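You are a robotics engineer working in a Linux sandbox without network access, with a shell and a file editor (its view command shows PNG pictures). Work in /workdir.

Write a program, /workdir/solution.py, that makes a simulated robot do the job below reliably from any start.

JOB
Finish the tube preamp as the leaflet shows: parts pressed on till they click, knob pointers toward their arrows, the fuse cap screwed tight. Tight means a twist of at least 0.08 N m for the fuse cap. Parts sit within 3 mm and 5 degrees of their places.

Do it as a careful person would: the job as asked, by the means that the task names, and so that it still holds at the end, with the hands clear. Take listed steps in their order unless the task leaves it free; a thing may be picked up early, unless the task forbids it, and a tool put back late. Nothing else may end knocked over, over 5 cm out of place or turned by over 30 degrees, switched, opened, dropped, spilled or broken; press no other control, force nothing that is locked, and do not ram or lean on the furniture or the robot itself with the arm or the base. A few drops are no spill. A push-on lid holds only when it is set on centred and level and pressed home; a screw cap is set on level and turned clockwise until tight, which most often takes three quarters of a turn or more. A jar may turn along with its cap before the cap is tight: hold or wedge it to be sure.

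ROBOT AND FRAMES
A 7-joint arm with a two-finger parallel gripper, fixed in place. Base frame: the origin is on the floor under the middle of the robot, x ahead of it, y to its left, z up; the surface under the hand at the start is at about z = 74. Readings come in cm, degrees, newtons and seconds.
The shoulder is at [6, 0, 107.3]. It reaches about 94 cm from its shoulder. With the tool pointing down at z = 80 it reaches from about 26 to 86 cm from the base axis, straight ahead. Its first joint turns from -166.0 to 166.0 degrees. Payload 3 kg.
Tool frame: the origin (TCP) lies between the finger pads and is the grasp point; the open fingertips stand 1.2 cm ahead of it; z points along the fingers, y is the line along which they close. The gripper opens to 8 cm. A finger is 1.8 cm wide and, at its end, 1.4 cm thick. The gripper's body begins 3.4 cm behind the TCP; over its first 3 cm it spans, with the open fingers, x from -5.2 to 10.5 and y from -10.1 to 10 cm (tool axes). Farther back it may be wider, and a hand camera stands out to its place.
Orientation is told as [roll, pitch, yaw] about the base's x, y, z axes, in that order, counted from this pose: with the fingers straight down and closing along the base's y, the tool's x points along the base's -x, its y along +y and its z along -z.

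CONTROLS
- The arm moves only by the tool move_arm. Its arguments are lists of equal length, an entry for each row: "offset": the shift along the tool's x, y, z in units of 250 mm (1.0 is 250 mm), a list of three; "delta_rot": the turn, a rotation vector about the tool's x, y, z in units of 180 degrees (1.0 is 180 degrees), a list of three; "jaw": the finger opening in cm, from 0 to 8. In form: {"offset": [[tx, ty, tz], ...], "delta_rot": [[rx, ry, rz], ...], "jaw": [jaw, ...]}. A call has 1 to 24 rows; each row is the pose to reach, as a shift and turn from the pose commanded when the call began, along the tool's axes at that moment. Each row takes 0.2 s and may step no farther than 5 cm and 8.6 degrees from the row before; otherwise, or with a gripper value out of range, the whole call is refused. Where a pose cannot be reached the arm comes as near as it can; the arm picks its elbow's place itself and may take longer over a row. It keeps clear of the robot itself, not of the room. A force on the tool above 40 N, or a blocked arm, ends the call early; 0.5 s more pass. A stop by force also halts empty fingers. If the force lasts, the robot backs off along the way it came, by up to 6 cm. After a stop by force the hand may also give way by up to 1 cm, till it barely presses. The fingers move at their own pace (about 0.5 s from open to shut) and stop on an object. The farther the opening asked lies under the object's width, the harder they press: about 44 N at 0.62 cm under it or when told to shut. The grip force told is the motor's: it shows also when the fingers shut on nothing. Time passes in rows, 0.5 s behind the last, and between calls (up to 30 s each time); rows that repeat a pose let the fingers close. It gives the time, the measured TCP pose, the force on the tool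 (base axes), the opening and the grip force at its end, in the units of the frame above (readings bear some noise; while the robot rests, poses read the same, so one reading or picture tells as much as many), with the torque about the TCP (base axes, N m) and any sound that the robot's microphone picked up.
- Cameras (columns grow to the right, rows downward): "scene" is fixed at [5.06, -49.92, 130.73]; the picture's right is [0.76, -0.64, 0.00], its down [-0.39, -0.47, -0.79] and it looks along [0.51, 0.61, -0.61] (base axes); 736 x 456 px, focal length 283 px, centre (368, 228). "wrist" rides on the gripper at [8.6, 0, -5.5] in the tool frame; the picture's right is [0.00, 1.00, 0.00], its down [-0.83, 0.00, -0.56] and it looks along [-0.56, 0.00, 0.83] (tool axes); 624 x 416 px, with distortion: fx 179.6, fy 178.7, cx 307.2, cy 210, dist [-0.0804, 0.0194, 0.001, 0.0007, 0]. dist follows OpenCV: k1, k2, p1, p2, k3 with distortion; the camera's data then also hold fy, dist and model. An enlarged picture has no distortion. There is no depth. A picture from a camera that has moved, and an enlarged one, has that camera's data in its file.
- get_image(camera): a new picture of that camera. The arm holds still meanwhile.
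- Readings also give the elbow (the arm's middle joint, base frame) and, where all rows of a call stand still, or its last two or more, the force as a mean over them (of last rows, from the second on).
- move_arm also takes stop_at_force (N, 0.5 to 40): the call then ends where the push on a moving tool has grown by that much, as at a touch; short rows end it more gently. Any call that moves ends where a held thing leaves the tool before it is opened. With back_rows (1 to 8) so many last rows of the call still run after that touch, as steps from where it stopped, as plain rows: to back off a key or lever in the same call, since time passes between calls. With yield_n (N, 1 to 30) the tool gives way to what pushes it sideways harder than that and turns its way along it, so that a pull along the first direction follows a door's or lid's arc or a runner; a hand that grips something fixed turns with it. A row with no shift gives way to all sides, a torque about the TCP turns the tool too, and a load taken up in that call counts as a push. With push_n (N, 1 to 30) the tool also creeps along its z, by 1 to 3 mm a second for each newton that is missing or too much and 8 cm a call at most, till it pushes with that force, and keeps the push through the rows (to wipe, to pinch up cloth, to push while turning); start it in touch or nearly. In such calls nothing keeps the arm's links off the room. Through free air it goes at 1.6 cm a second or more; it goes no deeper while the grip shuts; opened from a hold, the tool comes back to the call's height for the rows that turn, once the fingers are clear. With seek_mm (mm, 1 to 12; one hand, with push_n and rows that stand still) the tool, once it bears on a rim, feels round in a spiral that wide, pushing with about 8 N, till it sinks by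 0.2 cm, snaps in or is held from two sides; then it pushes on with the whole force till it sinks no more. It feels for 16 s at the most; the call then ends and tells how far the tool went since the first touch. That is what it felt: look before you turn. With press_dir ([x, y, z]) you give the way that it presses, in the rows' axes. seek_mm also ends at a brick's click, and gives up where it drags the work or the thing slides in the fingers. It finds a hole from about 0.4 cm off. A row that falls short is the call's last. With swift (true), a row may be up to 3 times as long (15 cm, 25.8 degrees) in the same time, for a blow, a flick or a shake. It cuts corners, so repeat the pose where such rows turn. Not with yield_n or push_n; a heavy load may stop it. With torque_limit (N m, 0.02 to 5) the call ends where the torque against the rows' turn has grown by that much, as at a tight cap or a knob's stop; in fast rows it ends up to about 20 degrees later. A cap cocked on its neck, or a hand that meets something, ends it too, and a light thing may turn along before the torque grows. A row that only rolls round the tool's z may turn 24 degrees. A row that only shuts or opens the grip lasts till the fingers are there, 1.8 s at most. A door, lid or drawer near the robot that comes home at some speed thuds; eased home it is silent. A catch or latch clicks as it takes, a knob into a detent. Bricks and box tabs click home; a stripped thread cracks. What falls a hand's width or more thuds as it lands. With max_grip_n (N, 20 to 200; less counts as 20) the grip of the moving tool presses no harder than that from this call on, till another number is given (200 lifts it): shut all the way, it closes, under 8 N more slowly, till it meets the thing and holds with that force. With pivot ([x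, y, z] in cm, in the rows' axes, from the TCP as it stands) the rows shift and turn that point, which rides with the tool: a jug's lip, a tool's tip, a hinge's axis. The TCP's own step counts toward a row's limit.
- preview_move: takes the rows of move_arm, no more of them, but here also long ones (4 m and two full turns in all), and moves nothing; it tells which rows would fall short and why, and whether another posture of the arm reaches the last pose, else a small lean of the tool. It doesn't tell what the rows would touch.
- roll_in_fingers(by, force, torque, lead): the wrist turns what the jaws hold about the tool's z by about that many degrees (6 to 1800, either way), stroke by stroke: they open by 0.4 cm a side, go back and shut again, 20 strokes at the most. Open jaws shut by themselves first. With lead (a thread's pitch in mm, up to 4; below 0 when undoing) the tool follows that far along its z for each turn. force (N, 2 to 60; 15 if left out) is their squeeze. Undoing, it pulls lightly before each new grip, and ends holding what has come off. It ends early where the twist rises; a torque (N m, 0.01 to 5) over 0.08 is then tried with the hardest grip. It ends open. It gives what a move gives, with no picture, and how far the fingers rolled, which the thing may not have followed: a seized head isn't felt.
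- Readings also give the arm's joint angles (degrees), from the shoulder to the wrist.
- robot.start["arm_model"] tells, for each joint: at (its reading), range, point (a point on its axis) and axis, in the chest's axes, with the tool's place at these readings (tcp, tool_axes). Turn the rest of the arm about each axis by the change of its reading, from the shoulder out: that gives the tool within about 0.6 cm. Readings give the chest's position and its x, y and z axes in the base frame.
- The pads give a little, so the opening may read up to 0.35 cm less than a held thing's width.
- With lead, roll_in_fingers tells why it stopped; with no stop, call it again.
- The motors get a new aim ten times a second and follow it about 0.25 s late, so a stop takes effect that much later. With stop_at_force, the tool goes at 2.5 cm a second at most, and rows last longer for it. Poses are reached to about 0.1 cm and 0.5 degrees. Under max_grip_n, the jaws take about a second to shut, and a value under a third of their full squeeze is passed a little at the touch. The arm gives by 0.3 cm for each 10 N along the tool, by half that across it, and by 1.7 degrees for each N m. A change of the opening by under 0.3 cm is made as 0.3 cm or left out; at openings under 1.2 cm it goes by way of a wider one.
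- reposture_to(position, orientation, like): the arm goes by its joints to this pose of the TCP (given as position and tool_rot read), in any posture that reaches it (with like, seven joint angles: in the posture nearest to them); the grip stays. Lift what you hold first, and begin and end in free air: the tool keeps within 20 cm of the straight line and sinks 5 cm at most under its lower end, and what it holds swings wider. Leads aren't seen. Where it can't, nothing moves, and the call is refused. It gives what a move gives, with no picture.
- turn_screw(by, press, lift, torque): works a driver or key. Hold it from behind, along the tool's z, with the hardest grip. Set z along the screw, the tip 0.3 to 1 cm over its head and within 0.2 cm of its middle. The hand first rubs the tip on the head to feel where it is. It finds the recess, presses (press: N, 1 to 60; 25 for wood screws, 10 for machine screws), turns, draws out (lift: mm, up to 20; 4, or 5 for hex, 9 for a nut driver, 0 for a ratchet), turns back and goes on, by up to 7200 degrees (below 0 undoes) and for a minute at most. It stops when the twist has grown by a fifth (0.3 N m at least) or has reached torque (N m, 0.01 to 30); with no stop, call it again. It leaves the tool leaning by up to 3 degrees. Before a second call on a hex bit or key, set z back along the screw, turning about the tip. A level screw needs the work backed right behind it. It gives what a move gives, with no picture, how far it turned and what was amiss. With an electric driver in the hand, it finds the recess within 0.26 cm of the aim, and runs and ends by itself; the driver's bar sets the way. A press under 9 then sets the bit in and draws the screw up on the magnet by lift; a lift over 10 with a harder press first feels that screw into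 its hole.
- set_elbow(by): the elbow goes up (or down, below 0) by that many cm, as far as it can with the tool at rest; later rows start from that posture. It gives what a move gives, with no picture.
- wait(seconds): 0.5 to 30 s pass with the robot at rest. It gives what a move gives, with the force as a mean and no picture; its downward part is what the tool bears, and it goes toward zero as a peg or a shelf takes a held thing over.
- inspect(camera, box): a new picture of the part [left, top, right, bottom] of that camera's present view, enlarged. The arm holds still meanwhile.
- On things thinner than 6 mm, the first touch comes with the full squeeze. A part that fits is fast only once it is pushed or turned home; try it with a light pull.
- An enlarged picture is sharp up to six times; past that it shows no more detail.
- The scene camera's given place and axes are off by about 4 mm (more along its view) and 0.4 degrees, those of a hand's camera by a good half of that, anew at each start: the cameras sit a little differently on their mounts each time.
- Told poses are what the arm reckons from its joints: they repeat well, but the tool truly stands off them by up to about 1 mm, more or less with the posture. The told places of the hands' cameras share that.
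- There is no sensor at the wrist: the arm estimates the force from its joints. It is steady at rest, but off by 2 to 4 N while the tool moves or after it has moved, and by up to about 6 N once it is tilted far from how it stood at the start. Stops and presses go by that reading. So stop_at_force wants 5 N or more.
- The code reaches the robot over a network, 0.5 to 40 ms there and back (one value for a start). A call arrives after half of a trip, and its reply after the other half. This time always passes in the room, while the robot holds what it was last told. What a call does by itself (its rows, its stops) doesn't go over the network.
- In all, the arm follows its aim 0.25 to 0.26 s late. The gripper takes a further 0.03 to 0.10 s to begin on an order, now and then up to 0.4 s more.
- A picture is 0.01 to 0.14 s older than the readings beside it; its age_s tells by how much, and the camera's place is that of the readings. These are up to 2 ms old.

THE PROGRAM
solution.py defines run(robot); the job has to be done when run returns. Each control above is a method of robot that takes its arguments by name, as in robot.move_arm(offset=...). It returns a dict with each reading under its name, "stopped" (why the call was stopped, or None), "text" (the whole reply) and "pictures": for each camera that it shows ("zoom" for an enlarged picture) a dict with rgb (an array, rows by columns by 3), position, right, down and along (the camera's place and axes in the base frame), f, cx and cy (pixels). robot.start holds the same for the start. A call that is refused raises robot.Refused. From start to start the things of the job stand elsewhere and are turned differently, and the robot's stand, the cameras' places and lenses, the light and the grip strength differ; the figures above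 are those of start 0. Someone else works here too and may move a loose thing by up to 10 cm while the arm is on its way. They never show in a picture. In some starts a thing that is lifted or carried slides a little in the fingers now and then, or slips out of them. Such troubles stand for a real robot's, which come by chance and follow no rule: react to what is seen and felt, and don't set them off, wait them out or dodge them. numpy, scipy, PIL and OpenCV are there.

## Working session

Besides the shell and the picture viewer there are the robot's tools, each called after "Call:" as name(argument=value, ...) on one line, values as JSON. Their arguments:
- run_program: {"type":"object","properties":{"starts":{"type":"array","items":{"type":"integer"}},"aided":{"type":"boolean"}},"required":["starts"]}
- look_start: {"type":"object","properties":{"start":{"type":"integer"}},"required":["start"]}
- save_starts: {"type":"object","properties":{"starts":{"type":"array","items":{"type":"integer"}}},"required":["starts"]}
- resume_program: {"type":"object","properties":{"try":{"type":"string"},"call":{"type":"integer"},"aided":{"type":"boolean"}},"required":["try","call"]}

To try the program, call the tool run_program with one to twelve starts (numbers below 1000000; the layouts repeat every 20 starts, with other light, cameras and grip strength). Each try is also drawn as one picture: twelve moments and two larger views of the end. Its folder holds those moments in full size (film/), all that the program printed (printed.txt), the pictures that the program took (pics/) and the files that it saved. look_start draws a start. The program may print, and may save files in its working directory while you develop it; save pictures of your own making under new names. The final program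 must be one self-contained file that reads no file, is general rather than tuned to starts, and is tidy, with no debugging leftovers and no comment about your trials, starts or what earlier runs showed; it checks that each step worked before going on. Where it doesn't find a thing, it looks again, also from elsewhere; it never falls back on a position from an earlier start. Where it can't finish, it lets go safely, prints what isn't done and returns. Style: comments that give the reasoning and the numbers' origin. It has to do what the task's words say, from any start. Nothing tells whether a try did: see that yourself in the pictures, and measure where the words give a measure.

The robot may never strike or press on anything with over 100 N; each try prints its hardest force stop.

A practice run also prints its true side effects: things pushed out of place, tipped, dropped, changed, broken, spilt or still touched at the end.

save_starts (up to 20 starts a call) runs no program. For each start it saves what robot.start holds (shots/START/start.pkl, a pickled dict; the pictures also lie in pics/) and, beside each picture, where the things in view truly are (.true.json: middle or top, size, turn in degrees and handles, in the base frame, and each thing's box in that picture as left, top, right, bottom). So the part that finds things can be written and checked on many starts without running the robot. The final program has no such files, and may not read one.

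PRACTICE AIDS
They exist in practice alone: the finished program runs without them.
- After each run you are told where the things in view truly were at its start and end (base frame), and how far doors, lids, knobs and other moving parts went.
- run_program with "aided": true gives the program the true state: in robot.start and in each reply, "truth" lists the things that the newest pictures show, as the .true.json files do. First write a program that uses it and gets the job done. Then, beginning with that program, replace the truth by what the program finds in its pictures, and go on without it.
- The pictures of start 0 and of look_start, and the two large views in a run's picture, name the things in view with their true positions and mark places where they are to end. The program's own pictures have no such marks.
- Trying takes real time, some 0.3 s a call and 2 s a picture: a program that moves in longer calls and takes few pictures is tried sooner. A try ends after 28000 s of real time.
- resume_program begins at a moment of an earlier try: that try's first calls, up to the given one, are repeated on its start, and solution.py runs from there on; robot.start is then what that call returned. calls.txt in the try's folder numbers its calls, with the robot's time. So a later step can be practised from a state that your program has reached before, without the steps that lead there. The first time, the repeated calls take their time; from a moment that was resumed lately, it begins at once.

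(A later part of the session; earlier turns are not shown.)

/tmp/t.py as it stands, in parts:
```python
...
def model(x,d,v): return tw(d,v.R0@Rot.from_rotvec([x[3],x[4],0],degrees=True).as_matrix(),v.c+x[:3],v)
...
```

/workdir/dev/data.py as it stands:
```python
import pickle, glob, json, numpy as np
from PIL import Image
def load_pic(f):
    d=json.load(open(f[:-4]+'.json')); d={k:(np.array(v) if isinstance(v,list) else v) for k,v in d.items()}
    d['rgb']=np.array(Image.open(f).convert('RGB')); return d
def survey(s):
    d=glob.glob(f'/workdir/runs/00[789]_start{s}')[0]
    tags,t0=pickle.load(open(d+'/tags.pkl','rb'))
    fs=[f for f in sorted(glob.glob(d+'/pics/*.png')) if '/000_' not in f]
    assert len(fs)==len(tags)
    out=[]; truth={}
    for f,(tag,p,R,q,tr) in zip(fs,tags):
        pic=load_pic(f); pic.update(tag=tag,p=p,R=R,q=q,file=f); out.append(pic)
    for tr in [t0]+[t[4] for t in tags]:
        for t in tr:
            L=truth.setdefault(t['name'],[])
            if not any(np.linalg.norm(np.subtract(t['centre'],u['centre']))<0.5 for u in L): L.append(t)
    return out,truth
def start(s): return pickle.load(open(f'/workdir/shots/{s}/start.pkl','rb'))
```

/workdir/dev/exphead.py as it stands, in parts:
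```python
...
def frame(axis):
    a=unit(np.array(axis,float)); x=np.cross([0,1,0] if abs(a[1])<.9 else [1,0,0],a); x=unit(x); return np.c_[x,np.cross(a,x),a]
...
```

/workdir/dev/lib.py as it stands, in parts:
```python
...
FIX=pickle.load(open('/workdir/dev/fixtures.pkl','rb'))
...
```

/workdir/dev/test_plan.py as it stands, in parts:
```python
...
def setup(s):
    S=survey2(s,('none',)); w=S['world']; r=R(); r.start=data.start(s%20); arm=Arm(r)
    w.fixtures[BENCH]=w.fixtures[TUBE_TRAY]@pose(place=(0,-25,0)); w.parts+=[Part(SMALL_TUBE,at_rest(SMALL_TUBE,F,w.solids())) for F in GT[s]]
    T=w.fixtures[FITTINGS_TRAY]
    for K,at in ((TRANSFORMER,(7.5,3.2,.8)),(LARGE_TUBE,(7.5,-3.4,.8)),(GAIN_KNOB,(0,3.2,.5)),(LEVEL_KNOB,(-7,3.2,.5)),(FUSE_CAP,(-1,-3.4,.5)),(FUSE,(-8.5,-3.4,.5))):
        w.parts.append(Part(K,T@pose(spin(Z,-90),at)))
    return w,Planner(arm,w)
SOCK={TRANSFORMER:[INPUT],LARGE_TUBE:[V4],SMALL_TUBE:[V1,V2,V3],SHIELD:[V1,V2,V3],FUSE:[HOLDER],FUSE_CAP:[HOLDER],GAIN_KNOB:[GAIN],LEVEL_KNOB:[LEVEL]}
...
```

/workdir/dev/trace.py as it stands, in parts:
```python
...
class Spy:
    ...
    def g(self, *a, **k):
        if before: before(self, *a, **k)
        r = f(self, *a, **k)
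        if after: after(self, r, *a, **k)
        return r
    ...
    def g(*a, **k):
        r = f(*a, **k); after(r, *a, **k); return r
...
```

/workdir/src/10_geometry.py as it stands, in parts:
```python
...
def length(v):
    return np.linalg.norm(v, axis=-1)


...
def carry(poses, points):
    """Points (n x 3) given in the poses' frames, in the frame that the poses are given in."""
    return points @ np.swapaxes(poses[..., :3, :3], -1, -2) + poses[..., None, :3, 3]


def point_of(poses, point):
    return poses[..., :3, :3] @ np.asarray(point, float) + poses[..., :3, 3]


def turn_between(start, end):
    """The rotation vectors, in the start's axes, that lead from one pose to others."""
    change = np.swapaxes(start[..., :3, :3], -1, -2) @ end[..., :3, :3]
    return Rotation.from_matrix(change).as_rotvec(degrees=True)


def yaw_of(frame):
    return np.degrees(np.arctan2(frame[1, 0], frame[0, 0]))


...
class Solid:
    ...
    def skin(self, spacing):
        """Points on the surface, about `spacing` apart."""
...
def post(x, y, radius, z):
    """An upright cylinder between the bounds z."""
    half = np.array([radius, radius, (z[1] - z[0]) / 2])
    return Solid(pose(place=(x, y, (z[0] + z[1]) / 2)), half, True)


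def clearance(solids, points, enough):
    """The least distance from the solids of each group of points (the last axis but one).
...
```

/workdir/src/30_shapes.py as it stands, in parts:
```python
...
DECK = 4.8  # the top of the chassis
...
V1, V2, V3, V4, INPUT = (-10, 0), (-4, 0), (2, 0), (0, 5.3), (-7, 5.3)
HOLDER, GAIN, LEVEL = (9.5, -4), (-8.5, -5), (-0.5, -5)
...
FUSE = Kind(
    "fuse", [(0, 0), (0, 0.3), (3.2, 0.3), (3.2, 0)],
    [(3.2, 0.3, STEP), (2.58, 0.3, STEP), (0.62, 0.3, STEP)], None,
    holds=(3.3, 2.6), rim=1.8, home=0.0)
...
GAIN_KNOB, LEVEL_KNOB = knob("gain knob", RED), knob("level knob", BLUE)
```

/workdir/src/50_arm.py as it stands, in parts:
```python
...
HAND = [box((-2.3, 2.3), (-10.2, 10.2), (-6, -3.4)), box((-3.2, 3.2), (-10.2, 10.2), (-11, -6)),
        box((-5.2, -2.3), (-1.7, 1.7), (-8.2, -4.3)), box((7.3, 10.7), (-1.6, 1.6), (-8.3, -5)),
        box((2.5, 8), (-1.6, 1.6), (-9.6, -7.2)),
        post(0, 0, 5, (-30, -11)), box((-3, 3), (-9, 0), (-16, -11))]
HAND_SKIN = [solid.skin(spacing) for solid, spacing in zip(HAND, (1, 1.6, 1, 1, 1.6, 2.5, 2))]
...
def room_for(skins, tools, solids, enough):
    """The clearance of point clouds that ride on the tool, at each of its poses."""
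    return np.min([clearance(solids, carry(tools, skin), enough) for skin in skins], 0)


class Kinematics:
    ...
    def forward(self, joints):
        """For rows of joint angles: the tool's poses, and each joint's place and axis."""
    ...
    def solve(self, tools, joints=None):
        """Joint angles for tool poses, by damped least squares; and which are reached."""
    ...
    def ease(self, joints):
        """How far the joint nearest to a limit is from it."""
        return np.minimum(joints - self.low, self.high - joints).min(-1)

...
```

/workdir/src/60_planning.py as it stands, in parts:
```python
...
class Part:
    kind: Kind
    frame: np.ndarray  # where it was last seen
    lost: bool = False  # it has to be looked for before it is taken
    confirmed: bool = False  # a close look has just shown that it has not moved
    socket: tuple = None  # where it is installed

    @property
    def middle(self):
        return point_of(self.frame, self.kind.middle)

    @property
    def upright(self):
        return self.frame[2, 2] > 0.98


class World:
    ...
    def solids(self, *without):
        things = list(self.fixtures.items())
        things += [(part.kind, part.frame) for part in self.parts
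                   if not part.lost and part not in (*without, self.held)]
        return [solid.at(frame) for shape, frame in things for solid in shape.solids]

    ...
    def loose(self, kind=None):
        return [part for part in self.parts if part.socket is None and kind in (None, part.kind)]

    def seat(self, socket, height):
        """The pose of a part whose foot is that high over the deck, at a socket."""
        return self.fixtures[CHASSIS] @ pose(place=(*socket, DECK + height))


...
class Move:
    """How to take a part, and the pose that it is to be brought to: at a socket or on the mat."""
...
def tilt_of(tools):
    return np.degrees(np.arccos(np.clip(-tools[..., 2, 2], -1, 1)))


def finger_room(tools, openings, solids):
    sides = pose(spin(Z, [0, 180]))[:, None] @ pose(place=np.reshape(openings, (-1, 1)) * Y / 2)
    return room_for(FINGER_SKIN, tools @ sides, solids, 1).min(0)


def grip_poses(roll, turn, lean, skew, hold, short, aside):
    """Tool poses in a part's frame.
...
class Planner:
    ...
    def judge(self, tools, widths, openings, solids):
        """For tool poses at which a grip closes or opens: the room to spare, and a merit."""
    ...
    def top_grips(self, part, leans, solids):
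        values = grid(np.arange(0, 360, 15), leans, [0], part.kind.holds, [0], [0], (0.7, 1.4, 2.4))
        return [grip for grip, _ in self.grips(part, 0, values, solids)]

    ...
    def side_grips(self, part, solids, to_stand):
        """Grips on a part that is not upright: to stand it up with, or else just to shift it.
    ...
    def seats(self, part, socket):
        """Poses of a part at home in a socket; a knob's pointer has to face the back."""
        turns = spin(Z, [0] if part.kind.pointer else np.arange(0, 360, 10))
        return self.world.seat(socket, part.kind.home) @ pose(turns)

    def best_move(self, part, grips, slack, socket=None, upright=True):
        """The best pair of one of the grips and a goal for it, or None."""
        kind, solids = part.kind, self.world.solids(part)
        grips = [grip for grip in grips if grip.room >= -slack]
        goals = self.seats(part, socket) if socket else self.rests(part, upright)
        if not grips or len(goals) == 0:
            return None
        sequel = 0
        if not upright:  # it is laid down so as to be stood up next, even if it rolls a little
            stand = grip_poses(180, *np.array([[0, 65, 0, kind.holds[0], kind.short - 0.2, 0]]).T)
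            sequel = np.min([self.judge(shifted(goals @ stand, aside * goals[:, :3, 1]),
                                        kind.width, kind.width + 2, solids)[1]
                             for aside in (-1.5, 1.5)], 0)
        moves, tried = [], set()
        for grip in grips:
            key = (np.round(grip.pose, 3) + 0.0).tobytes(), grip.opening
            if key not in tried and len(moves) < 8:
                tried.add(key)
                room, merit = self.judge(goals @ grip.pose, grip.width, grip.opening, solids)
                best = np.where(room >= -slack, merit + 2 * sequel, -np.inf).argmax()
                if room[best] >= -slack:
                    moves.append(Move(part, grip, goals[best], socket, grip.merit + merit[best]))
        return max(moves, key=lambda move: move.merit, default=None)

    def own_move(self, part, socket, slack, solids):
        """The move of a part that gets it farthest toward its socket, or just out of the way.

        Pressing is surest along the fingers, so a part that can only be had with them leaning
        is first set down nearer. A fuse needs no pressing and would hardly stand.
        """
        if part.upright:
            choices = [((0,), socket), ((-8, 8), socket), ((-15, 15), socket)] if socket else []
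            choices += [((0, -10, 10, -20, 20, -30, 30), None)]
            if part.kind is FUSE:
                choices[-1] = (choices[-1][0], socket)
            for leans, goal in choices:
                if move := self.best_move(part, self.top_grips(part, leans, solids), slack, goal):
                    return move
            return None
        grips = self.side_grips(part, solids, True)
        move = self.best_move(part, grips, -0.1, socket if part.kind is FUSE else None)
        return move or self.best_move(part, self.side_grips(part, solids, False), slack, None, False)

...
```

```bash
cd /workdir; for s in 23 30 35 36 38; do echo == $s; awk '/TAKE gain knob/{p=1} p' runs/024_start$s/trace.txt | grep "push_n\|INSTALL\|yaw\|snap" | cut -c1-150; done
```

```text
== 23
    standing gain knob sure 0.78 shift [ 0.04 -0.02] true-est [ 0.12 -0.06  0.02] tilt 0/0 yaw -92.0/-88.9
    in hand: width 2.0 mid shift [-0.12 -0.01  0.1 ] foot [-0.13 -0.01  0.1 ] turn [ 0.04 -0.87 -3.44] | true-est [ 0.13 -0.07  0.02] tilt 0/0 yaw -92
[c518 p90 t819]  INSTALL (-8.5, -5) [51.35 18.61 79.  ]
    in hand: width 2.0 mid shift [-0.12 -0.01  0.1 ] foot [-0.1  -0.01  0.1 ] turn [ 0.05  1.01 -3.55] | true-est [0.15 0.01 0.02] tilt 0/0 yaw -97.0/
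     . 531  {'push_n': 9} [51.37, 18.61, 81.04] foot 79.14 F [0.78, 0.4, 2.59] w 2.0   
     . 532  {'push_n': 16} [51.4, 18.64, 81.01] foot 79.11 F [-2.37, -0.52, 15.6] w 2.0   
     . 533  {'push_n': 20} [51.36, 18.63, 80.92] foot 79.02 F [-3.83, -0.8, 19.35] w 2.0  snap 
    standing level knob sure 0.73 shift [0.1  0.04] true-est [ 0.05 -0.08  0.02] tilt 0/0 yaw -92.0/-88.8
    in hand: width 2.02 mid shift [-0.08 -0.02  0.08] foot [-0.05 -0.02  0.08] turn [ 0.03  1.66 -1.49] | true-est [ 0.06 -0.07  0.02] tilt 0/0 yaw -9
[c548 p94 t857]  INSTALL (-0.5, -5) [50.68 10.64 79.  ]
    in hand: width 2.02 mid shift [-0.05 -0.01 -0.01] foot [-0.03 -0.01 -0.01] turn [0.01 1.19 0.37] | true-est [ 0.    0.02 -0.  ] tilt 1/0 yaw -97.0
     . 561  {'push_n': 9} [50.69, 10.79, 81.01] foot 79.15 F [0.59, 0.14, 1.63] w 2.02   
     . 562  {'push_n': 16} [50.72, 10.78, 80.96] foot 79.10 F [-4.16, -1.1, 15.66] w 2.02   
     . 563  {'push_n': 20} [50.71, 10.76, 80.94] foot 79.08 F [-3.24, -0.54, 19.61] w 2.02   
     . 564  {'push_n': 24} [50.71, 10.76, 80.93] foot 79.07 F [-4.84, -1.22, 24.01] w 2.02   
     . 565  {'push_n': 27} [50.67, 10.73, 80.88] foot 79.02 F [-3.35, -0.84, 26.32] w 2.02  snap 
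== 30
    standing gain knob sure 0.82 shift [0.01 0.02] true-est [-0.    0.18  0.03] tilt 0/0 yaw -90.0/-89.9
    in hand: width 2.07 mid shift [-0.08 -0.02  0.04] foot [-0.11 -0.02  0.04] turn [ 0.07 -1.38  0.91] | true-est [0.   0.15 0.03] tilt 0/0 yaw -90.0
[c555 p97 t834]  INSTALL (-8.5, -5) [69.81 12.07 79.  ]
    in hand: width 2.07 mid shift [-0.04 -0.01 -0.  ] foot [-0.   -0.01 -0.  ] turn [-0.04  2.36  0.68] | true-est [-0.1   0.15  0.04] tilt 0/0 yaw 11
     . 567  {'push_n': 9} [69.82, 12.08, 80.91] foot 79.03 F [-0.25, -2.53, 4.69] w 2.07   
     . 568  {'push_n': 16} [69.82, 12.08, 80.89] foot 79.01 F [-3.63, -2.56, 15.9] w 2.07   
     . 569  {'push_n': 20} [69.75, 12.04, 80.81] foot 78.93 F [-6.77, -1.4, 19.82] w 2.07  snap 
    standing level knob sure 0.59 shift [0.08 0.03] true-est [-0.05  0.19  0.03] tilt 0/0 yaw -90.0/-86.4
    in hand: width 2.02 mid shift [-0.08  0.    0.02] foot [-0.04 -0.    0.02] turn [ 0.04  2.47 -1.21] | true-est [-0.01  0.21  0.03] tilt 0/0 yaw -9
[c584 p101 t875]  INSTALL (-0.5, -5) [66.46 19.34 79.  ]
    in hand: width 2.02 mid shift [-0.11 -0.01  0.06] foot [-0.07 -0.01  0.06] turn [ 0.05  2.01 -1.85] | true-est [-0.06  0.06  0.02] tilt 0/0 yaw 11
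     . 595  {'push_n': 9} [66.45, 19.37, 81.05] foot 79.12 F [-0.7, -1.62, 4.6] w 2.02   
     . 596  {'push_n': 16} [66.45, 19.37, 81.05] foot 79.12 F [-5.27, -2.29, 15.61] w 2.02   
     . 597  {'push_n': 20} [66.45, 19.37, 81.04] foot 79.11 F [-4.93, -1.21, 19.87] w 2.02   
     . 598  {'push_n': 24} [66.45, 19.37, 81.04] foot 79.11 F [-4.23, -0.05, 23.34] w 2.02   
     . 599  {'push_n': 27} [66.46, 19.37, 81.04] foot 79.11 F [-3.7, -1.58, 26.93] w 2.02   
     . 600  {'push_n': 30} [66.45, 19.37, 81.03] foot 79.10 F [-2.76, -0.25, 29.8] w 2.02   
== 35
    standing gain knob sure 0.76 shift [ 0.02 -0.04] true-est [0.06 0.09 0.02] tilt 0/0 yaw -85.0/-81.5
    in hand: width 2.08 mid shift [-0.01 -0.   -0.07] foot [ 0.   -0.02 -0.07] turn [-0.05  1.07 -3.15] | true-est [0.03 0.02 0.02] tilt 0/0 yaw -85.0
[c560 p97 t840]  INSTALL (-8.5, -5) [85.62 18.98 79.  ]
    in hand: width 2.08 mid shift [-0.04 -0.02 -0.01] foot [-0.02 -0.03 -0.02] turn [-0.01  1.2  -2.76] | true-est [0.04 0.04 0.09] tilt 0/0 yaw -180.
     . 572  {'push_n': 9} [85.61, 18.99, 81.13] foot 79.25 F [0.2, -0.74, 4.14] w 2.08   
     . 573  {'push_n': 16} [85.62, 18.97, 81.07] foot 79.19 F [-2.9, -0.55, 15.21] w 2.08   
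     . 574  {'push_n': 20} [85.6, 18.98, 81.05] foot 79.17 F [-1.41, -1.24, 19.3] w 2.08   
     . 575  {'push_n': 24} [85.6, 18.99, 81.03] foot 79.15 F [-2.24, -1.74, 23.46] w 2.08   
     . 576  {'push_n': 27} [85.6, 18.99, 81.02] foot 79.14 F [-2.14, -1.79, 26.57] w 2.08   
     . 577  {'push_n': 30} [85.6, 19.0, 81.0] foot 79.12 F [0.39, -0.06, 29.42] w 2.08   
== 36
    standing gain knob sure 0.77 shift [ 0.03 -0.01] true-est [ 0.04 -0.12  0.02] tilt 0/0 yaw -90.0/-93.0
    in hand: width 2.07 mid shift [-0.09 -0.    0.01] foot [-0.06  0.    0.01] turn [-0.04  1.8   6.51] | true-est [ 0.01 -0.15  0.03] tilt 0/0 yaw -9
[c534 p94 t793]  INSTALL (-8.5, -5) [69.38 -4.78 79.  ]
    in hand: width 2.07 mid shift [-0.06  0.   -0.01] foot [-0.02  0.01 -0.01] turn [-0.02  2.46  5.05] | true-est [ 0.04 -0.05  0.08] tilt 0/0 yaw 91
     . 548  {'push_n': 9} [69.44, -4.84, 81.03] foot 79.14 F [-0.95, 0.51, 5.16] w 2.07   
     . 549  {'push_n': 16} [69.44, -4.83, 81.02] foot 79.13 F [-4.58, -0.28, 15.68] w 2.07   
     . 550  {'push_n': 20} [69.44, -4.83, 81.01] foot 79.12 F [-3.2, 0.03, 19.44] w 2.07   
     . 551  {'push_n': 24} [69.45, -4.83, 81.01] foot 79.12 F [-5.15, 0.19, 23.99] w 2.07   
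     . 552  {'push_n': 27} [69.45, -4.83, 81.0] foot 79.11 F [-3.33, 0.36, 26.6] w 2.07   
     . 553  {'push_n': 30} [69.45, -4.83, 81.0] foot 79.11 F [-4.66, 0.43, 29.87] w 2.07   
== 38
    standing gain knob sure 0.76 shift [ 0.04 -0.03] true-est [ 0.02 -0.01  0.02] tilt 0/0 yaw -44.0/-41.9
    in hand: width 2.09 mid shift [-0.11  0.01  0.03] foot [-0.12  0.01  0.03] turn [ 0.01 -0.9  -3.73] | true-est [-0.01 -0.01  0.01] tilt 0/0 yaw -4
[c555 p97 t836]  INSTALL (-8.5, -5) [45.99 52.91 79.  ]
    in hand: width 2.09 mid shift [-0.12 -0.02  0.05] foot [-0.09 -0.02  0.05] turn [ 0.05  1.59 -3.62] | true-est [ 0.01 -0.05  0.07] tilt 1/0 yaw -1
     . 565  {'push_n': 9} [45.97, 52.94, 81.03] foot 79.12 F [-2.71, -4.53, 5.31] w 2.09   
     . 566  {'push_n': 16} [45.97, 52.93, 81.02] foot 79.11 F [-2.42, -5.26, 15.18] w 2.09   
     . 567  {'push_n': 20} [45.98, 52.93, 81.02] foot 79.11 F [-3.62, -6.26, 19.76] w 2.09   
     . 568  {'push_n': 24} [45.98, 52.93, 81.01] foot 79.10 F [-2.02, -4.2, 23.79] w 2.09   
     . 569  {'push_n': 27} [45.98, 52.92, 81.0] foot 79.09 F [-2.39, -2.63, 26.87] w 2.09   
     . 570  {'push_n': 30} [45.97, 52.92, 81.0] foot 79.09 F [-0.9, -2.49, 29.65] w 2.09   
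     . 572  {} [45.95, 52.91, 80.9] foot 78.99 F [-1.38, -2.83, 32.13] w 2.09  snap 
    standing level knob sure 0.61 shift [-0.01 -0.04] true-est [ 0.05 -0.01  0.02] tilt 0/0 yaw -44.0/-41.5
    in hand: width 2.02 mid shift [-0.02  0.02  0.03] foot [0.02 0.02 0.02] turn [ 0.06  2.14 -0.98] | true-est [ 0.06 -0.07  0.02] tilt 0/0 yaw -44.0
[c588 p101 t887]  INSTALL (-0.5, -5) [39.   49.02 79.  ]
    in hand: width 2.02 mid shift [-0.01 -0.01  0.06] foot [ 0.02 -0.01  0.06] turn [ 0.01  1.83 -0.87] | true-est [-0.04 -0.01 -0.01] tilt 1/0 yaw -1
     . 598  {'push_n': 9} [39.06, 49.06, 80.99] foot 79.12 F [-1.15, -3.39, 4.71] w 2.02   
     . 599  {'push_n': 16} [39.06, 49.05, 80.98] foot 79.11 F [-3.28, -4.78, 15.63] w 2.02   
     . 600  {'push_n': 20} [39.06, 49.05, 80.97] foot 79.10 F [-2.16, -5.7, 19.75] w 2.02   
     . 601  {'push_n': 24} [39.06, 49.05, 80.96] foot 79.09 F [-3.04, -4.87, 23.73] w 2.02   
     . 602  {'push_n': 27} [39.06, 49.04, 80.96] foot 79.09 F [-1.5, -3.18, 26.76] w 2.02   
     . 603  {'push_n': 30} [39.07, 49.05, 80.94] foot 79.07 F [-2.38, -4.3, 29.8] w 2.02   
```

```bash
cd /workdir; cat dev/lib.py | head -60; cat > dev/t1.py <<'E'
import sys; sys.path.insert(0,'dev')
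from lib import *
import pickle
for run in ['023_start27','024_start23','024_start25','024_start30','024_start35','024_start36','024_start38']:
    L=pickle.load(open(f'runs/{run}/log.pkl','rb'))
    ch=L['fixtures']['chassis']
    hs=[r for r in L['log'] if r['what']=='hand' and 'knob' in r['kind']]
    for r in hs:
        T=np.linalg.inv(ch)@r['tool']
        if abs(T[1,3]+5)<1 and T[2,3]>8:
            print(run,r['kind'],T[:3,3].round(2),'tool x in chassis: %.0f'%np.degrees(np.arctan2(T[1,0],T[0,0])),'tilt %.0f'%tilt_of(T), r['in_hand'][:3,3].round(2))
E
python3 dev/t1.py
```

```text
import glob, sys, pickle, time
sys.path.insert(0,'/workdir/dev')
for _f in sorted(glob.glob('/workdir/src/*.py')): exec(compile(open(_f).read(),_f,'exec'))
import data
np.set_printoptions(precision=2,suppress=True,linewidth=160)
def draw(view, c, gain=0.7, scale=1, im=None, colour=(255,0,0)):
    if im is None: im = cv2.resize((255 * np.clip(view.tone,0,1) ** (2*gain)).astype('uint8'), None, fx=scale, fy=scale, interpolation=cv2.INTER_CUBIC)
    for (u, v), row in zip(view.project(c[:, :3]), c):
        if abs(u)+abs(v)<5000: cv2.circle(im, (int(16 * ((u + .5) * scale - .5)), int(16 * ((v + .5) * scale - .5))), 14, colour if row[6] != 2 else (0, 255, 255), -1, cv2.LINE_AA, 4)
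    return im
def montage(ims, cols, name='/tmp/a.png'):
    h = max(i.shape[0] for i in ims); w = max(i.shape[1] for i in ims)
    M = np.zeros((h * ((len(ims) + cols - 1) // cols), w * cols, 3), 'uint8')
    for k, i in enumerate(ims): M[k // cols * h:k // cols * h + i.shape[0], k % cols * w:k % cols * w + i.shape[1]] = i
    cv2.imwrite(name, M[..., ::-1])
def show(t): return (255*np.clip(t,0,1)**1.4).astype('uint8')
MOUNTS=pickle.load(open('/workdir/dev/mounts.pkl','rb'))
def mount_of(s):
    m=np.array(MOUNTS[s][3:9]); m[2]-=.047; return m
FIX=pickle.load(open('/workdir/dev/fixtures.pkl','rb'))
TUBES=pickle.load(open('/workdir/dev/tubes.pkl','rb'))
def fixture_solids(s): return [o.at(FIX[s][fx.name]) for fx in (BENCH,CHASSIS,TUBE_TRAY,FITTINGS_TRAY,LEAFLET) for o in fx.solids]
def light_of(s,V,solids):
    P=carry(FIX[s]['bench'],grid(np.arange(-38,15,2),np.arange(-45,44,2),[0.01]))
    L=carry(np.linalg.inv(FIX[s]['bench']),P); P=P[~((L[:,0]<3)&(L[:,1]>-16)&(L[:,1]<32))]
    return np.median(np.vstack([v.sample(v.project(P[v.shows(P+Z*.2,solids)])) for v in V]),0)/WOOD
RUNS2={int(f.split('start')[1].split('/')[0]):f[:-11] for f in sorted(glob.glob('/workdir/runs/0[12]*/survey.pkl'))}
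def survey2(s, tags=None):
    d=RUNS2[s]; S=pickle.load(open(d+'/survey.pkl','rb'))
    fs=[f for f in sorted(glob.glob(d+'/pics/*.png')) if '/000_' not in f]; assert len(fs)==len(S['saved'])
    S['views']={}
    for f,(tag,tool,width,point) in zip(fs,S['saved']):
        if tags and not tag.startswith(tags): continue
        v=View(data.load_pic(f),S['mount'],[o.at(tool) for o in fingers(width)+HAND[:1]],S['light']); v.point=point; v.file=f
        S['views'].setdefault(tag,[]).append(v)
    w=S['world']=World()
    for fx in (BENCH,CHASSIS,TUBE_TRAY,FITTINGS_TRAY,LEAFLET): w.fixtures[fx]=S['fixtures'][fx.name]
    for x in (-7.5, -.5, 6.5): w.parts.append(Part(SHIELD, w.fixtures[TUBE_TRAY] @ pose(place=(x, -3.2, .5))))
    return S
023_start27 gain knob [-8.43 -4.99 12.91] tool x in chassis: -105 tilt 0 [ 0.02 -0.    1.87]
023_start27 level knob [-0.51 -4.95 12.91] tool x in chassis: -30 tilt 0 [0.02 0.   1.95]
024_start23 gain knob [-8.52 -4.99 12.88] tool x in chassis: -30 tilt 0 [ 0.04 -0.    1.9 ]
024_start23 level knob [-0.61 -5.03 12.86] tool x in chassis: 30 tilt 0 [ 0.08 -0.    1.86]
024_start25 gain knob [-8.56 -4.96 12.89] tool x in chassis: -29 tilt 0 [ 0.08 -0.    1.92]
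024_start25 level knob [-0.51 -5.05 12.84] tool x in chassis: -150 tilt 0 [0.   0.   1.85]
024_start30 gain knob [-8.55 -5.07 12.94] tool x in chassis: -90 tilt 0 [ 0.01 -0.    1.88]
024_start30 level knob [-0.47 -4.98 13.01] tool x in chassis: 30 tilt 0 [-0.04 -0.    1.93]
024_start35 gain knob [-8.45 -5.07 12.89] tool x in chassis: -45 tilt 15 [0.5  0.   1.82]
024_start36 gain knob [-8.48 -4.99 12.92] tool x in chassis: -135 tilt 0 [-0.01 -0.    1.89]
024_start38 gain knob [-8.49 -5.05 12.94] tool x in chassis: -45 tilt 0 [-0.03  0.    1.91]
024_start38 level knob [-0.5  -4.97 12.88] tool x in chassis: 30 tilt 0 [-0.02 -0.    1.87]
```

View /workdir/runs/024_start25/film.png

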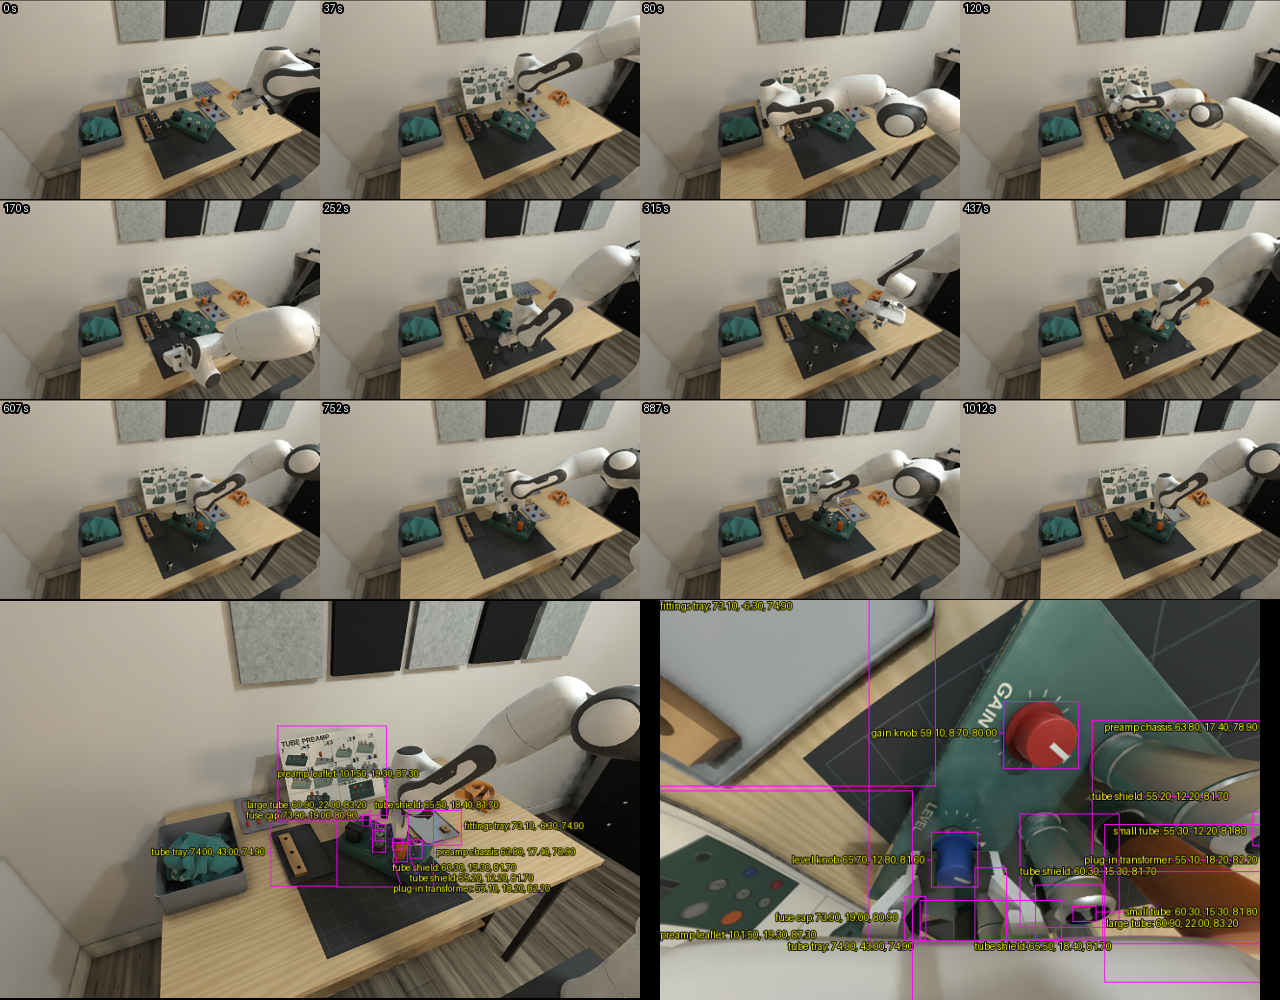

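```bash
cd /workdir; cat dev/test_plan.py; cat > dev/t1.py <<'E'
import sys; sys.path.insert(0,'dev')
from lib import *
import pickle
for run in ['023_start27','024_start23','024_start25','024_start30','024_start35','024_start36','024_start38']:
    L=pickle.load(open(f'runs/{run}/log.pkl','rb'))
    ch=L['fixtures']['chassis']
    hs=[r for r in L['log'] if r['what']=='hand' and 'knob' in r['kind']]
    sol=[post(*v,1.32,(0,DECK+.12+5.5)) for v in (V1,V2,V3)]
    for r in hs:
        T=np.linalg.inv(ch)@r['tool']
        if abs(T[1,3]+5)<1 and T[2,3]>8:
            T[2,3]-=6
            print(run,r['kind'],'hand to shields %.2f'%room_for([HAND[0].skin(.2),HAND[2].skin(.2)],T[None],sol,3)[0])
E
python3 dev/t1.py
```

```text
exec(open('/workdir/dev/lib.py').read())
import multiprocessing as mp
GT=pickle.load(open('/workdir/dev/gt2.pkl','rb'))
class R: pass
def setup(s):
    S=survey2(s,('none',)); w=S['world']; r=R(); r.start=data.start(s%20); arm=Arm(r)
    w.fixtures[BENCH]=w.fixtures[TUBE_TRAY]@pose(place=(0,-25,0)); w.parts+=[Part(SMALL_TUBE,at_rest(SMALL_TUBE,F,w.solids())) for F in GT[s]]
    T=w.fixtures[FITTINGS_TRAY]
    for K,at in ((TRANSFORMER,(7.5,3.2,.8)),(LARGE_TUBE,(7.5,-3.4,.8)),(GAIN_KNOB,(0,3.2,.5)),(LEVEL_KNOB,(-7,3.2,.5)),(FUSE_CAP,(-1,-3.4,.5)),(FUSE,(-8.5,-3.4,.5))):
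        w.parts.append(Part(K,T@pose(spin(Z,-90),at)))
    return w,Planner(arm,w)
SOCK={TRANSFORMER:[INPUT],LARGE_TUBE:[V4],SMALL_TUBE:[V1,V2,V3],SHIELD:[V1,V2,V3],FUSE:[HOLDER],FUSE_CAP:[HOLDER],GAIN_KNOB:[GAIN],LEVEL_KNOB:[LEVEL]}
def desc(m):
    g=m.grip; what='seat' if m.socket else 'stand' if m.goal[2,2]>.99 else 'lay'
    return '%s%s%s%s'%('' if m.part.kind is SMALL_TUBE else m.part.kind.name[:2]+':',what,'E' if g.width>4 else '%.0f'%g.lean if g.lean<45 else '','(%.2f)'%g.room if g.room<.2 else '') if not(what=='seat' and g.lean<1 and g.room>.2) else '.'
def apply(w,m):
    m.part.frame=m.goal if m.socket else at_rest(m.part.kind,m.goal,w.solids(m.part)); m.part.socket=m.socket
def job(s):
    w,P=setup(s); out=[]; t=time.time()
    for n in range(16):
        L=[p for p in w.loose(SMALL_TUBE) if not p.upright]
        if not L: break
        L.sort(key=lambda p:-clearance(w.solids(p)[1:],p.middle[None,None]+Z,9)[0])
        for p in L:
            m=P.next_move(p,None)
            if m: break
        if m is None: out.append('STUCK'); break
        out.append(desc(m)); apply(w,m)
    for K,socks in SOCK.items():
        for so in socks:
            for n in range(4):
                L=w.loose(K); m=P.next_move(L[0],so)
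                if m is None: out.append('STUCK '+K.name); L[0].socket=so; break
                out.append(desc(m)); apply(w,m)
                if m.socket: break
    return s,out,time.time()-t
if __name__=='__main__':
  cv2.setNumThreads(1)
  with mp.Pool(2) as pl:
    for s,o,t in pl.imap(job,[int(a) for a in sys.argv[1:]] or list(RUNS2)): print(s,'%.0fs'%t,' '.join(o),flush=True)
023_start27 gain knob hand to shields 0.79
023_start27 level knob hand to shields -0.10
024_start23 gain knob hand to shields -0.11
024_start23 level knob hand to shields -0.15
024_start25 gain knob hand to shields -0.12
024_start25 level knob hand to shields -0.20
024_start30 gain knob hand to shields 0.80
024_start30 level knob hand to shields -0.01
024_start35 gain knob hand to shields -0.35
024_start36 gain knob hand to shields -0.12
024_start38 gain knob hand to shields -0.14
024_start38 level knob hand to shields -0.11
```

```bash
cd /workdir; python3 - <<'E'
import re
p='src/60_planning.py'; s=open(p).read()
a=s.index("        moves, tried = [], set()"); b=s.index("    def own_move")
s=s[:a]+'''        # Grips that differ only in how they come at the part are alike at the goal.
        distinct = {}
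        for grip in grips:
            distinct.setdefault(((np.round(grip.pose, 3) + 0.0).tobytes(), grip.opening), grip)
        grips = list(distinct.values())[:max(8, 600 // len(goals))]
        widths, openings = np.repeat([(grip.width, grip.opening) for grip in grips], len(goals), 0).T
        room, merit = self.judge(np.vstack([goals @ grip.pose for grip in grips]), widths, openings, solids)
        merit = merit.reshape(len(grips), -1) + 2 * sequel + [[grip.merit] for grip in grips]
        best = np.where(room >= -slack, merit.ravel(), -np.inf).argmax()
        if room[best] < -slack:
            return None
        return Move(part, grips[best // len(goals)], goals[best % len(goals)], socket, room[best])

'''+s[b:]
s=s.replace("""    socket: tuple
    merit: float
""","""    socket: tuple
    room: float  # at the goal
""")
old=s[s.index("        if part.upright:\n            choices"):s.index("        grips = self.side_grips(part, solids, True)")]
new='''        if part.upright:
            pressing, any_lean = ((0,), (-8, 8), (-15, 15)), (0, -10, 10, -20, 20, -30, 30)
            choices = [(leans, socket, 0) for leans in pressing] if socket else []
            choices.append((any_lean, socket if part.kind is FUSE else None, slack))
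            for leans, goal, leeway in choices:
                if move := self.best_move(part, self.top_grips(part, leans, solids), leeway, goal):
                    return move
            return None
'''
s=s.replace(old,new)
open(p,'w').write(s)
p='dev/test_plan.py'; s=open(p).read()
s=s.replace("""'(%.2f)'%g.room if g.room<.2 else '') if not(what=='seat' and g.lean<1 and g.room>.2) else '.'""","""'(%.2f/%.2f)'%(g.room,m.room) if min(g.room,m.room)<.2 else '') if not(what=='seat' and g.lean<1 and min(g.room,m.room)>.2) else '.'""")
open(p,'w').write(s)
E
export OMP_NUM_THREADS=1; time python3 dev/test_plan.py
```

```text
1 21s stand layE stand sh:stand10 layE stand . . . . . sh:seat0(0.35/0.17) sh:seat0(0.35/0.17) sh:seat0(0.35/0.17) fu:seat0(0.35/0.20) . ga:stand0 ga:seat0(0.35/0.09) le:seat8(0.08/0.35)
25 30s lay(0.11/0.12) stand sh:stand0 sh:stand10 layE stand layE(-0.02/0.35) stand . . . . . sh:seat0(0.35/0.17) sh:seat0(0.35/0.17) sh:seat15(0.32/0.17) fu:seat0(0.35/0.20) . ga:seat0(0.28/0.08) le:seat0(0.28/0.08)
27 7s layE stand lay stand . . . . . sh:seat0(0.35/0.17) sh:seat0(0.35/0.17) sh:seat0(0.35/0.17) fu:seat0(0.35/0.20) . ga:seat0(0.28/0.08) le:seat0(0.28/0.08)
28 18s layE stand lay stand sh:stand0 layE stand . la:seat8 . . . sh:seat0(0.35/0.17) sh:seat0(0.35/0.17) sh:seat0(0.35/0.17) fu:seat0(0.35/0.20) . ga:seat0(0.12/0.07) le:seat0(0.24/0.09)
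20 11s lay stand lay stand layE stand . . . . seat0(0.14/0.35) sh:seat0(0.35/0.17) sh:seat0(0.35/0.17) sh:seat0(0.35/0.17) fu:seat0(0.35/0.20) . ga:seat8(0.12/0.08) le:stand0 le:seat0(0.35/0.09)
22 7s layE stand layE stand stand . . . . . sh:seat0(0.35/0.17) sh:seat0(0.35/0.17) sh:seat0(0.35/0.17) fu:seat0(0.35/0.20) . ga:seat0(0.15/0.07) le:seat0(0.24/0.06)
23 10s lay stand sh:stand0 layE(0.24/0.06) stand . . . . . sh:seat0(0.35/0.17) sh:seat0(0.35/0.17) sh:seat0(0.35/0.17) fu:seat0(0.35/0.20) . ga:seat0(0.24/0.08) le:seat15(0.23/0.06)
24 13s layE stand layE stand layE stand . . . . . sh:seat0(0.35/0.17) sh:seat0(0.35/0.17) sh:seat0(0.35/0.17) fu:seat0(0.35/0.20) . ga:seat0(0.28/0.08) le:seat0(0.28/0.08)
26 15s layE stand layE stand sh:stand0 layE stand . . . . . sh:seat0(0.35/0.17) sh:seat0(0.35/0.17) sh:seat0(0.35/0.17) . . ga:seat0(0.28/0.08) le:seat0(0.28/0.09)
29 10s layE stand layE stand layE stand . . . . . sh:seat0(0.35/0.17) sh:seat0(0.35/0.17) sh:seat0(0.35/0.17) fu:seat0(0.35/0.20) . ga:seat0(0.28/0.08) le:seat0(0.28/0.08)
30 19s lay stand layE stand sh:stand10 layE(-0.06/0.35) stand(0.27/0.19) . . . . . sh:seat0(0.35/0.17) sh:seat0(0.35/0.17) sh:seat0(0.35/0.17) fu:seat0(0.35/0.20) . ga:seat0(0.28/0.07) le:seat0(0.28/0.09)
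31 29s sh:stand0 layE(0.12/0.35) stand sh:stand10 lay stand lay lay stand(0.26/0.17) . . . . . sh:seat0(0.35/0.17) sh:seat0(0.35/0.17) sh:seat0(0.35/0.17) fu:seat0(0.35/0.20) . ga:seat0(0.28/0.08) le:seat0(0.24/0.08)
32 21s layE stand lay stand sh:stand10 layE(0.33/0.12) stand . . . . . sh:seat0(0.35/0.17) sh:seat0(0.35/0.17) sh:seat0(0.35/0.17) fu:seat0(0.35/0.20) . ga:seat0(0.28/0.08) le:seat0(0.28/0.08)
33 16s layE stand lay(0.35/0.07) stand sh:stand0 lay stand . . . . . sh:seat0(0.35/0.17) sh:seat0(0.35/0.17) sh:seat0(0.35/0.17) fu:seat0(0.35/0.20) . ga:stand0 ga:seat0(0.35/0.08) le:seat0(0.28/0.08)
35 23s layE stand layE stand layE stand . la:seat8 seat8 . . sh:seat8(0.35/0.17) sh:seat8(0.35/0.17) sh:stand30 sh:seat0(0.35/0.17) fu:seat0(0.35/0.20) . ga:stand0 ga:stand0 ga:stand0 ga:stand0 le:seat0(0.24/0.08)
36 12s lay stand layE stand layE(0.02/0.35) stand(0.27/0.15) . . seat0(0.14/0.35) . . sh:seat0(0.35/0.17) sh:seat0(0.35/0.17) sh:seat0(0.35/0.17) . . ga:seat0(0.19/0.08) le:seat0(0.28/0.08)
37 17s layE stand sh:stand0 sh:stand0 layE stand layE stand . . . . . sh:seat0(0.35/0.17) sh:seat0(0.35/0.17) sh:seat0(0.35/0.17) fu:seat0(0.35/0.20) . ga:seat0(0.28/0.09) le:seat8(0.02/0.35)
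38 24s layE stand sh:stand0 layE(0.11/0.35) stand layE stand . . . . . sh:seat0(0.35/0.17) sh:seat0(0.35/0.17) sh:seat0(0.35/0.17) . . ga:seat0(0.24/0.07) le:seat0(0.24/0.09)
real	2m36.953s
user	4m54.596s
sys	0m5.397s
```

```bash
cd /workdir; cat > dev/t1.py <<'E'
exec(open('/workdir/dev/test_plan.py').read().split("if __name__")[0])
w,P=setup(35)
for K,socks in SOCK.items():
    if 'knob' in K.name: continue
    for so in socks:
        p=w.loose(K)[0]; p.socket=so; p.frame=w.seat(so,K.home)
p=w.loose(GAIN_KNOB)[0]; goal=P.seats(p,GAIN)[0]; solids=w.solids(p)
print(goal[:3,3])
for hold in (1.9,2.3):
  print('hold',hold,np.arange(0,360,15))
  for lean in (-25,-20,-15,-8,0,8,15,20,25):
    t=np.arange(0,360,15.); z=0*t
    G=grip_poses(0,t,z+lean,z,z+hold,z,z)
    r=[P.judge((goal@g)[None],2.1,3.6,solids)[0][0] for g in G]
    print('%3d'%lean,' '.join('%4.1f'%max(x,-1) if x>-.7 else '   .' for x in r))
E
python3 dev/t1.py
```

```text
[85.62 18.99 79.  ]
hold 1.9 [  0  15  30  45  60  75  90 105 120 135 150 165 180 195 210 225 240 255 270 285 300 315 330 345]
-25 -0.7    .    .    .    . -0.5 -0.7    .    .    .    .    .    .    .    .    .    .    .    .    . -0.1 -0.4 -0.4 -0.6
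-20    . -0.7    .    . -0.7 -0.4 -0.6    .    .    .    .    .    .    .    .    .    .    .    .    . -0.1 -0.4 -0.5 -0.6
-15 -0.7 -0.6    . -0.6 -0.6 -0.3 -0.5    .    .    .    .    .    .    .    .    .    .    .    .    . -0.4 -0.3 -0.4 -0.6
 -8 -0.7 -0.5    . -0.4 -0.4 -0.4 -0.7    .    .    .    .    .    .    .    .    .    .    .    .    . -0.6 -0.3 -0.4 -0.5
  0    .    .    .    .    .    .    .    .    .    .    .    .    .    .    .    .    .    .    .    .    .    .    .    .
  8    .    .    .    .    .    .    .    . -0.6 -0.3 -0.4 -0.5 -0.7 -0.5    . -0.4 -0.4 -0.5 -0.6    .    .    .    .    .
 15    .    .    .    .    .    .    .    . -0.4 -0.3 -0.4 -0.6 -0.7 -0.6    . -0.6 -0.6    .    .    .    .    .    .    .
 20    .    .    .    .    .    .    .    . -0.1 -0.4 -0.5 -0.6    . -0.7    .    . -0.7    .    .    .    .    .    .    .
 25    .    .    .    .    .    .    .    . -0.1 -0.4 -0.4 -0.6 -0.7    .    .    .    .    .    .    .    .    .    .    .
hold 2.3 [  0  15  30  45  60  75  90 105 120 135 150 165 180 195 210 225 240 255 270 285 300 315 330 345]
-25 -0.7 -0.7    .    . -0.7 -0.4 -0.6    .    .    .    .    .    .    .    .    .    .    .    .    . -0.1 -0.4 -0.4 -0.5
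-20 -0.6 -0.6    .    . -0.6 -0.3 -0.5    .    .    .    .    .    .    .    .    .    .    .    .    . -0.1 -0.3 -0.3 -0.5
-15 -0.6 -0.6    . -0.5 -0.4 -0.2 -0.5    .    .    .    .    .    .    .    .    .    .    .    .    . -0.3 -0.3 -0.3 -0.4
 -8 -0.5 -0.5    . -0.2 -0.3 -0.4 -0.6    .    .    .    .    .    .    .    .    .    .    .    .    . -0.5 -0.3 -0.2 -0.3
  0    .    .    .    .    .    .    .    .    .    .    .    .    .    .    .    .    .    .    .    .    .    .    .    .
  8    .    .    .    .    .    .    .    . -0.5 -0.3 -0.2 -0.3 -0.5 -0.5    . -0.2 -0.2 -0.4 -0.6    .    .    .    .    .
 15    .    .    .    .    .    .    .    . -0.4 -0.3 -0.3 -0.4 -0.6 -0.6    . -0.5 -0.4    .    .    .    .    .    .    .
 20    .    .    .    .    .    .    .    . -0.1 -0.3 -0.3 -0.5 -0.6 -0.6    .    . -0.5    .    .    .    .    .    .    .
 25    .    .    .    .    .    .    .    . -0.1 -0.4 -0.4 -0.5 -0.7 -0.7    .    . -0.7    .    .    .    .    .    .    .
```

```bash
cd /workdir; cat >> dev/t1.py <<'E'
def parts(T,solids):
    T=T[None]
    j,_=P.model.solve(T); re=P.model.forward(j)[0]
    d=[(round(float(clearance([so],carry(T,sk),1.5)[0]),2),k,i) for k,sk in enumerate(HAND_SKIN) for i,so in enumerate(solids)]
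    return 'fing %.2f hand %s miss %.2f ease %.0f'%(finger_room(T,3.6,solids)[0],[(a,k,solids[i].frame[:3,3].round(1).tolist()) for a,k,i in sorted(d)[:1]],length(re[0,:3,3]-T[0,:3,3])+length(turn_between(re[0],T[0]))/3,P.model.ease(j)[0]),j[0].round(0)
for t,lean,hold in ((120,20,1.9),(120,25,1.9),(120,15,1.9),(125,15,2.3),(130,15,2.3),(135,15,2.3),(150,8,2.3),(45,-8,2.3),(75,-15,2.3),(115,25,1.9),(110,25,1.9)):
    G=grip_poses(0,*np.array([[t,lean,0,hold,0,0.]]).T)[0]
    print(t,lean,hold,*parts(goal@G,solids))
print(P.model.low,P.model.high)
E
python3 dev/t1.py | tail -12; python3 - <<'E'
import sys; sys.path.insert(0,'/workdir/dev')
from lib import *
for s in range(20):
    c=FIX[s]['chassis']; print(s,c[:2,3],'%.0f'%yaw_of(c),[round(float(length(point_of(c,(*so,0))[:2]-(6,0))),1) for so in (INPUT,V4,V1,V2,V3,HOLDER,GAIN,LEVEL)], 'bench', FIX[s]['bench'][:2,3], '%.0f'%yaw_of(FIX[s]['bench']))
E
```

```text
120 20 1.9 fing 0.66 hand [(0.09, 0, [75.3, 13.7, 81.7])] miss 0.01 ease 2 [ 20.  75.  -8.  38. -13.  63.  83.]
120 25 1.9 fing 0.63 hand [(0.08, 0, [75.3, 13.7, 81.7])] miss 0.00 ease 6 [ 22.  74. -10.  42. -17.  60.  86.]
120 15 1.9 fing 0.71 hand [(0.05, 0, [81.3, 13.9, 84.6])] miss 0.20 ease 0 [ 21.  76. -12.  36.  -3.  64.  78.]
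125 15 2.3 fing 1.00 hand [(-0.01, 0, [75.3, 13.7, 81.7])] miss 0.01 ease 4 [ 18.  74.  -6.  40. -10.  62.  75.]
130 15 2.3 fing 0.99 hand [(-0.25, 0, [75.3, 13.7, 81.7])] miss 0.01 ease 9 [ 18.  71.  -6.  45. -10.  58.  70.]
135 15 2.3 fing 1.00 hand [(-0.23, 0, [75.3, 13.7, 81.7])] miss 0.00 ease 12 [ 18.  69.  -5.  48. -10.  55.  65.]
150 8 2.3 fing 0.86 hand [(-0.08, 0, [81.3, 13.9, 84.6])] miss 0.00 ease 7 [15. 72. -2. 43. -4. 60. 45.]
45 -8 2.3 fing -0.13 hand [(-0.13, 0, [87.2, 14.0, 81.7])] miss 0.01 ease 0 [  -2.   76.   35.   44.  -33.   61. -205.]
75 -15 2.3 fing 1.00 hand [(-0.11, 0, [87.2, 14.0, 84.6])] miss 0.00 ease 6 [  8.  72.   5.  44.  10.  59. 109.]
115 25 1.9 fing 0.63 hand [(0.12, 0, [75.3, 13.7, 84.6])] miss 0.27 ease 0 [ 26.  78. -22.  36.  -4.  64.  87.]
110 25 1.9 fing 0.63 hand [(0.26, 0, [75.3, 13.7, 84.6])] miss 0.98 ease 0 [ 28.  78. -26.  36.  -0.  66.  91.]
[-160.  -95. -160.   36. -160.  -29. -205.] [160.  95. 160. 170. 160. 175. 115.]
0 [54.72 12.69] -78 [56.4, 55.6, 51.8, 50.7, 50.3, 46.9, 46.5, 45.4] bench [64.02 13.09] 0
1 [38.31 48.13] -43 [64.6, 63.2, 60.3, 58.7, 57.7, 53.3, 55.1, 53.1] bench [43.15 54.37] 45
2 [55.8  15.54] 162 [55.5, 49.3, 60.6, 55.5, 50.5, 47.5, 62.0, 55.6] bench [64.05 17.82] -0
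3 [55.71  9.74] -95 [57.9, 55.8, 54.2, 51.9, 50.1, 44.9, 49.1, 46.0] bench [63.96  8.04] 0
4 [54.98 43.29] 58 [57.2, 64.1, 55.9, 61.6, 67.3, 75.6, 59.1, 66.5] bench [54.09 44.09] 45
5 [63.78 17.45] 32 [52.3, 59.2, 50.8, 56.5, 62.3, 70.6, 53.9, 61.4] bench [74.01 18.06] 0
6 [65.97 -5.19] -160 [68.8, 62.6, 69.4, 63.8, 58.4, 49.9, 66.3, 58.8] bench [69.04 -6.93] 0
7 [66.31 18.04] -1 [58.3, 64.7, 53.5, 59.1, 64.9, 71.1, 53.4, 61.2] bench [64.03 18.42] -0
8 [59.31 34.61] -165 [69.0, 62.2, 73.2, 67.4, 61.7, 56.1, 73.2, 65.7] bench [60.81 36.64] 45
9 [56.8  7.3] -21 [48.5, 54.1, 42.9, 47.9, 53.1, 58.2, 41.5, 48.6] bench [63.98  8.02] -0
10 [61.66 17.79] 115 [54.5, 53.2, 60.5, 59.0, 58.2, 62.1, 64.9, 63.5] bench [69.08 18.02] 0
11 [70.41  2.41] 23 [56.1, 62.7, 55.2, 60.7, 66.3, 74.8, 58.8, 66.0] bench [74.13  2.99] -0
12 [33.88 48.36] 26 [53.6, 59.0, 47.9, 52.6, 57.5, 62.0, 46.0, 52.7] bench [43.   54.48] 45
13 [71.04  2.96] -102 [72.2, 70.2, 68.3, 66.2, 64.6, 59.4, 63.1, 60.4] bench [69.41  3.07] -0
14 [56.21  9.9 ] -17 [48.1, 53.9, 42.6, 47.7, 53.0, 58.2, 41.3, 48.6] bench [64.01  8.12] 0
15 [77.33 13.81] -178 [79.0, 72.0, 82.5, 76.6, 70.7, 64.2, 81.9, 74.1] bench [79.07 13.14] 0
16 [64.19  3.49] 92 [53.3, 53.0, 58.9, 58.3, 58.4, 63.2, 63.7, 63.3] bench [65.16  3.24] -1
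17 [57.92 11.49] 93 [47.2, 48.0, 52.5, 52.7, 53.5, 59.3, 57.4, 58.0] bench [64.01 12.9 ] -0
18 [41.15 44.41] -151 [61.5, 54.8, 66.0, 60.4, 54.8, 49.9, 66.4, 59.2] bench [46.92 51.09] 45
19 [49.26 38.43] -36 [62.0, 63.0, 56.5, 57.1, 58.3, 56.9, 51.6, 52.9] bench [53.76 43.92] 45
```

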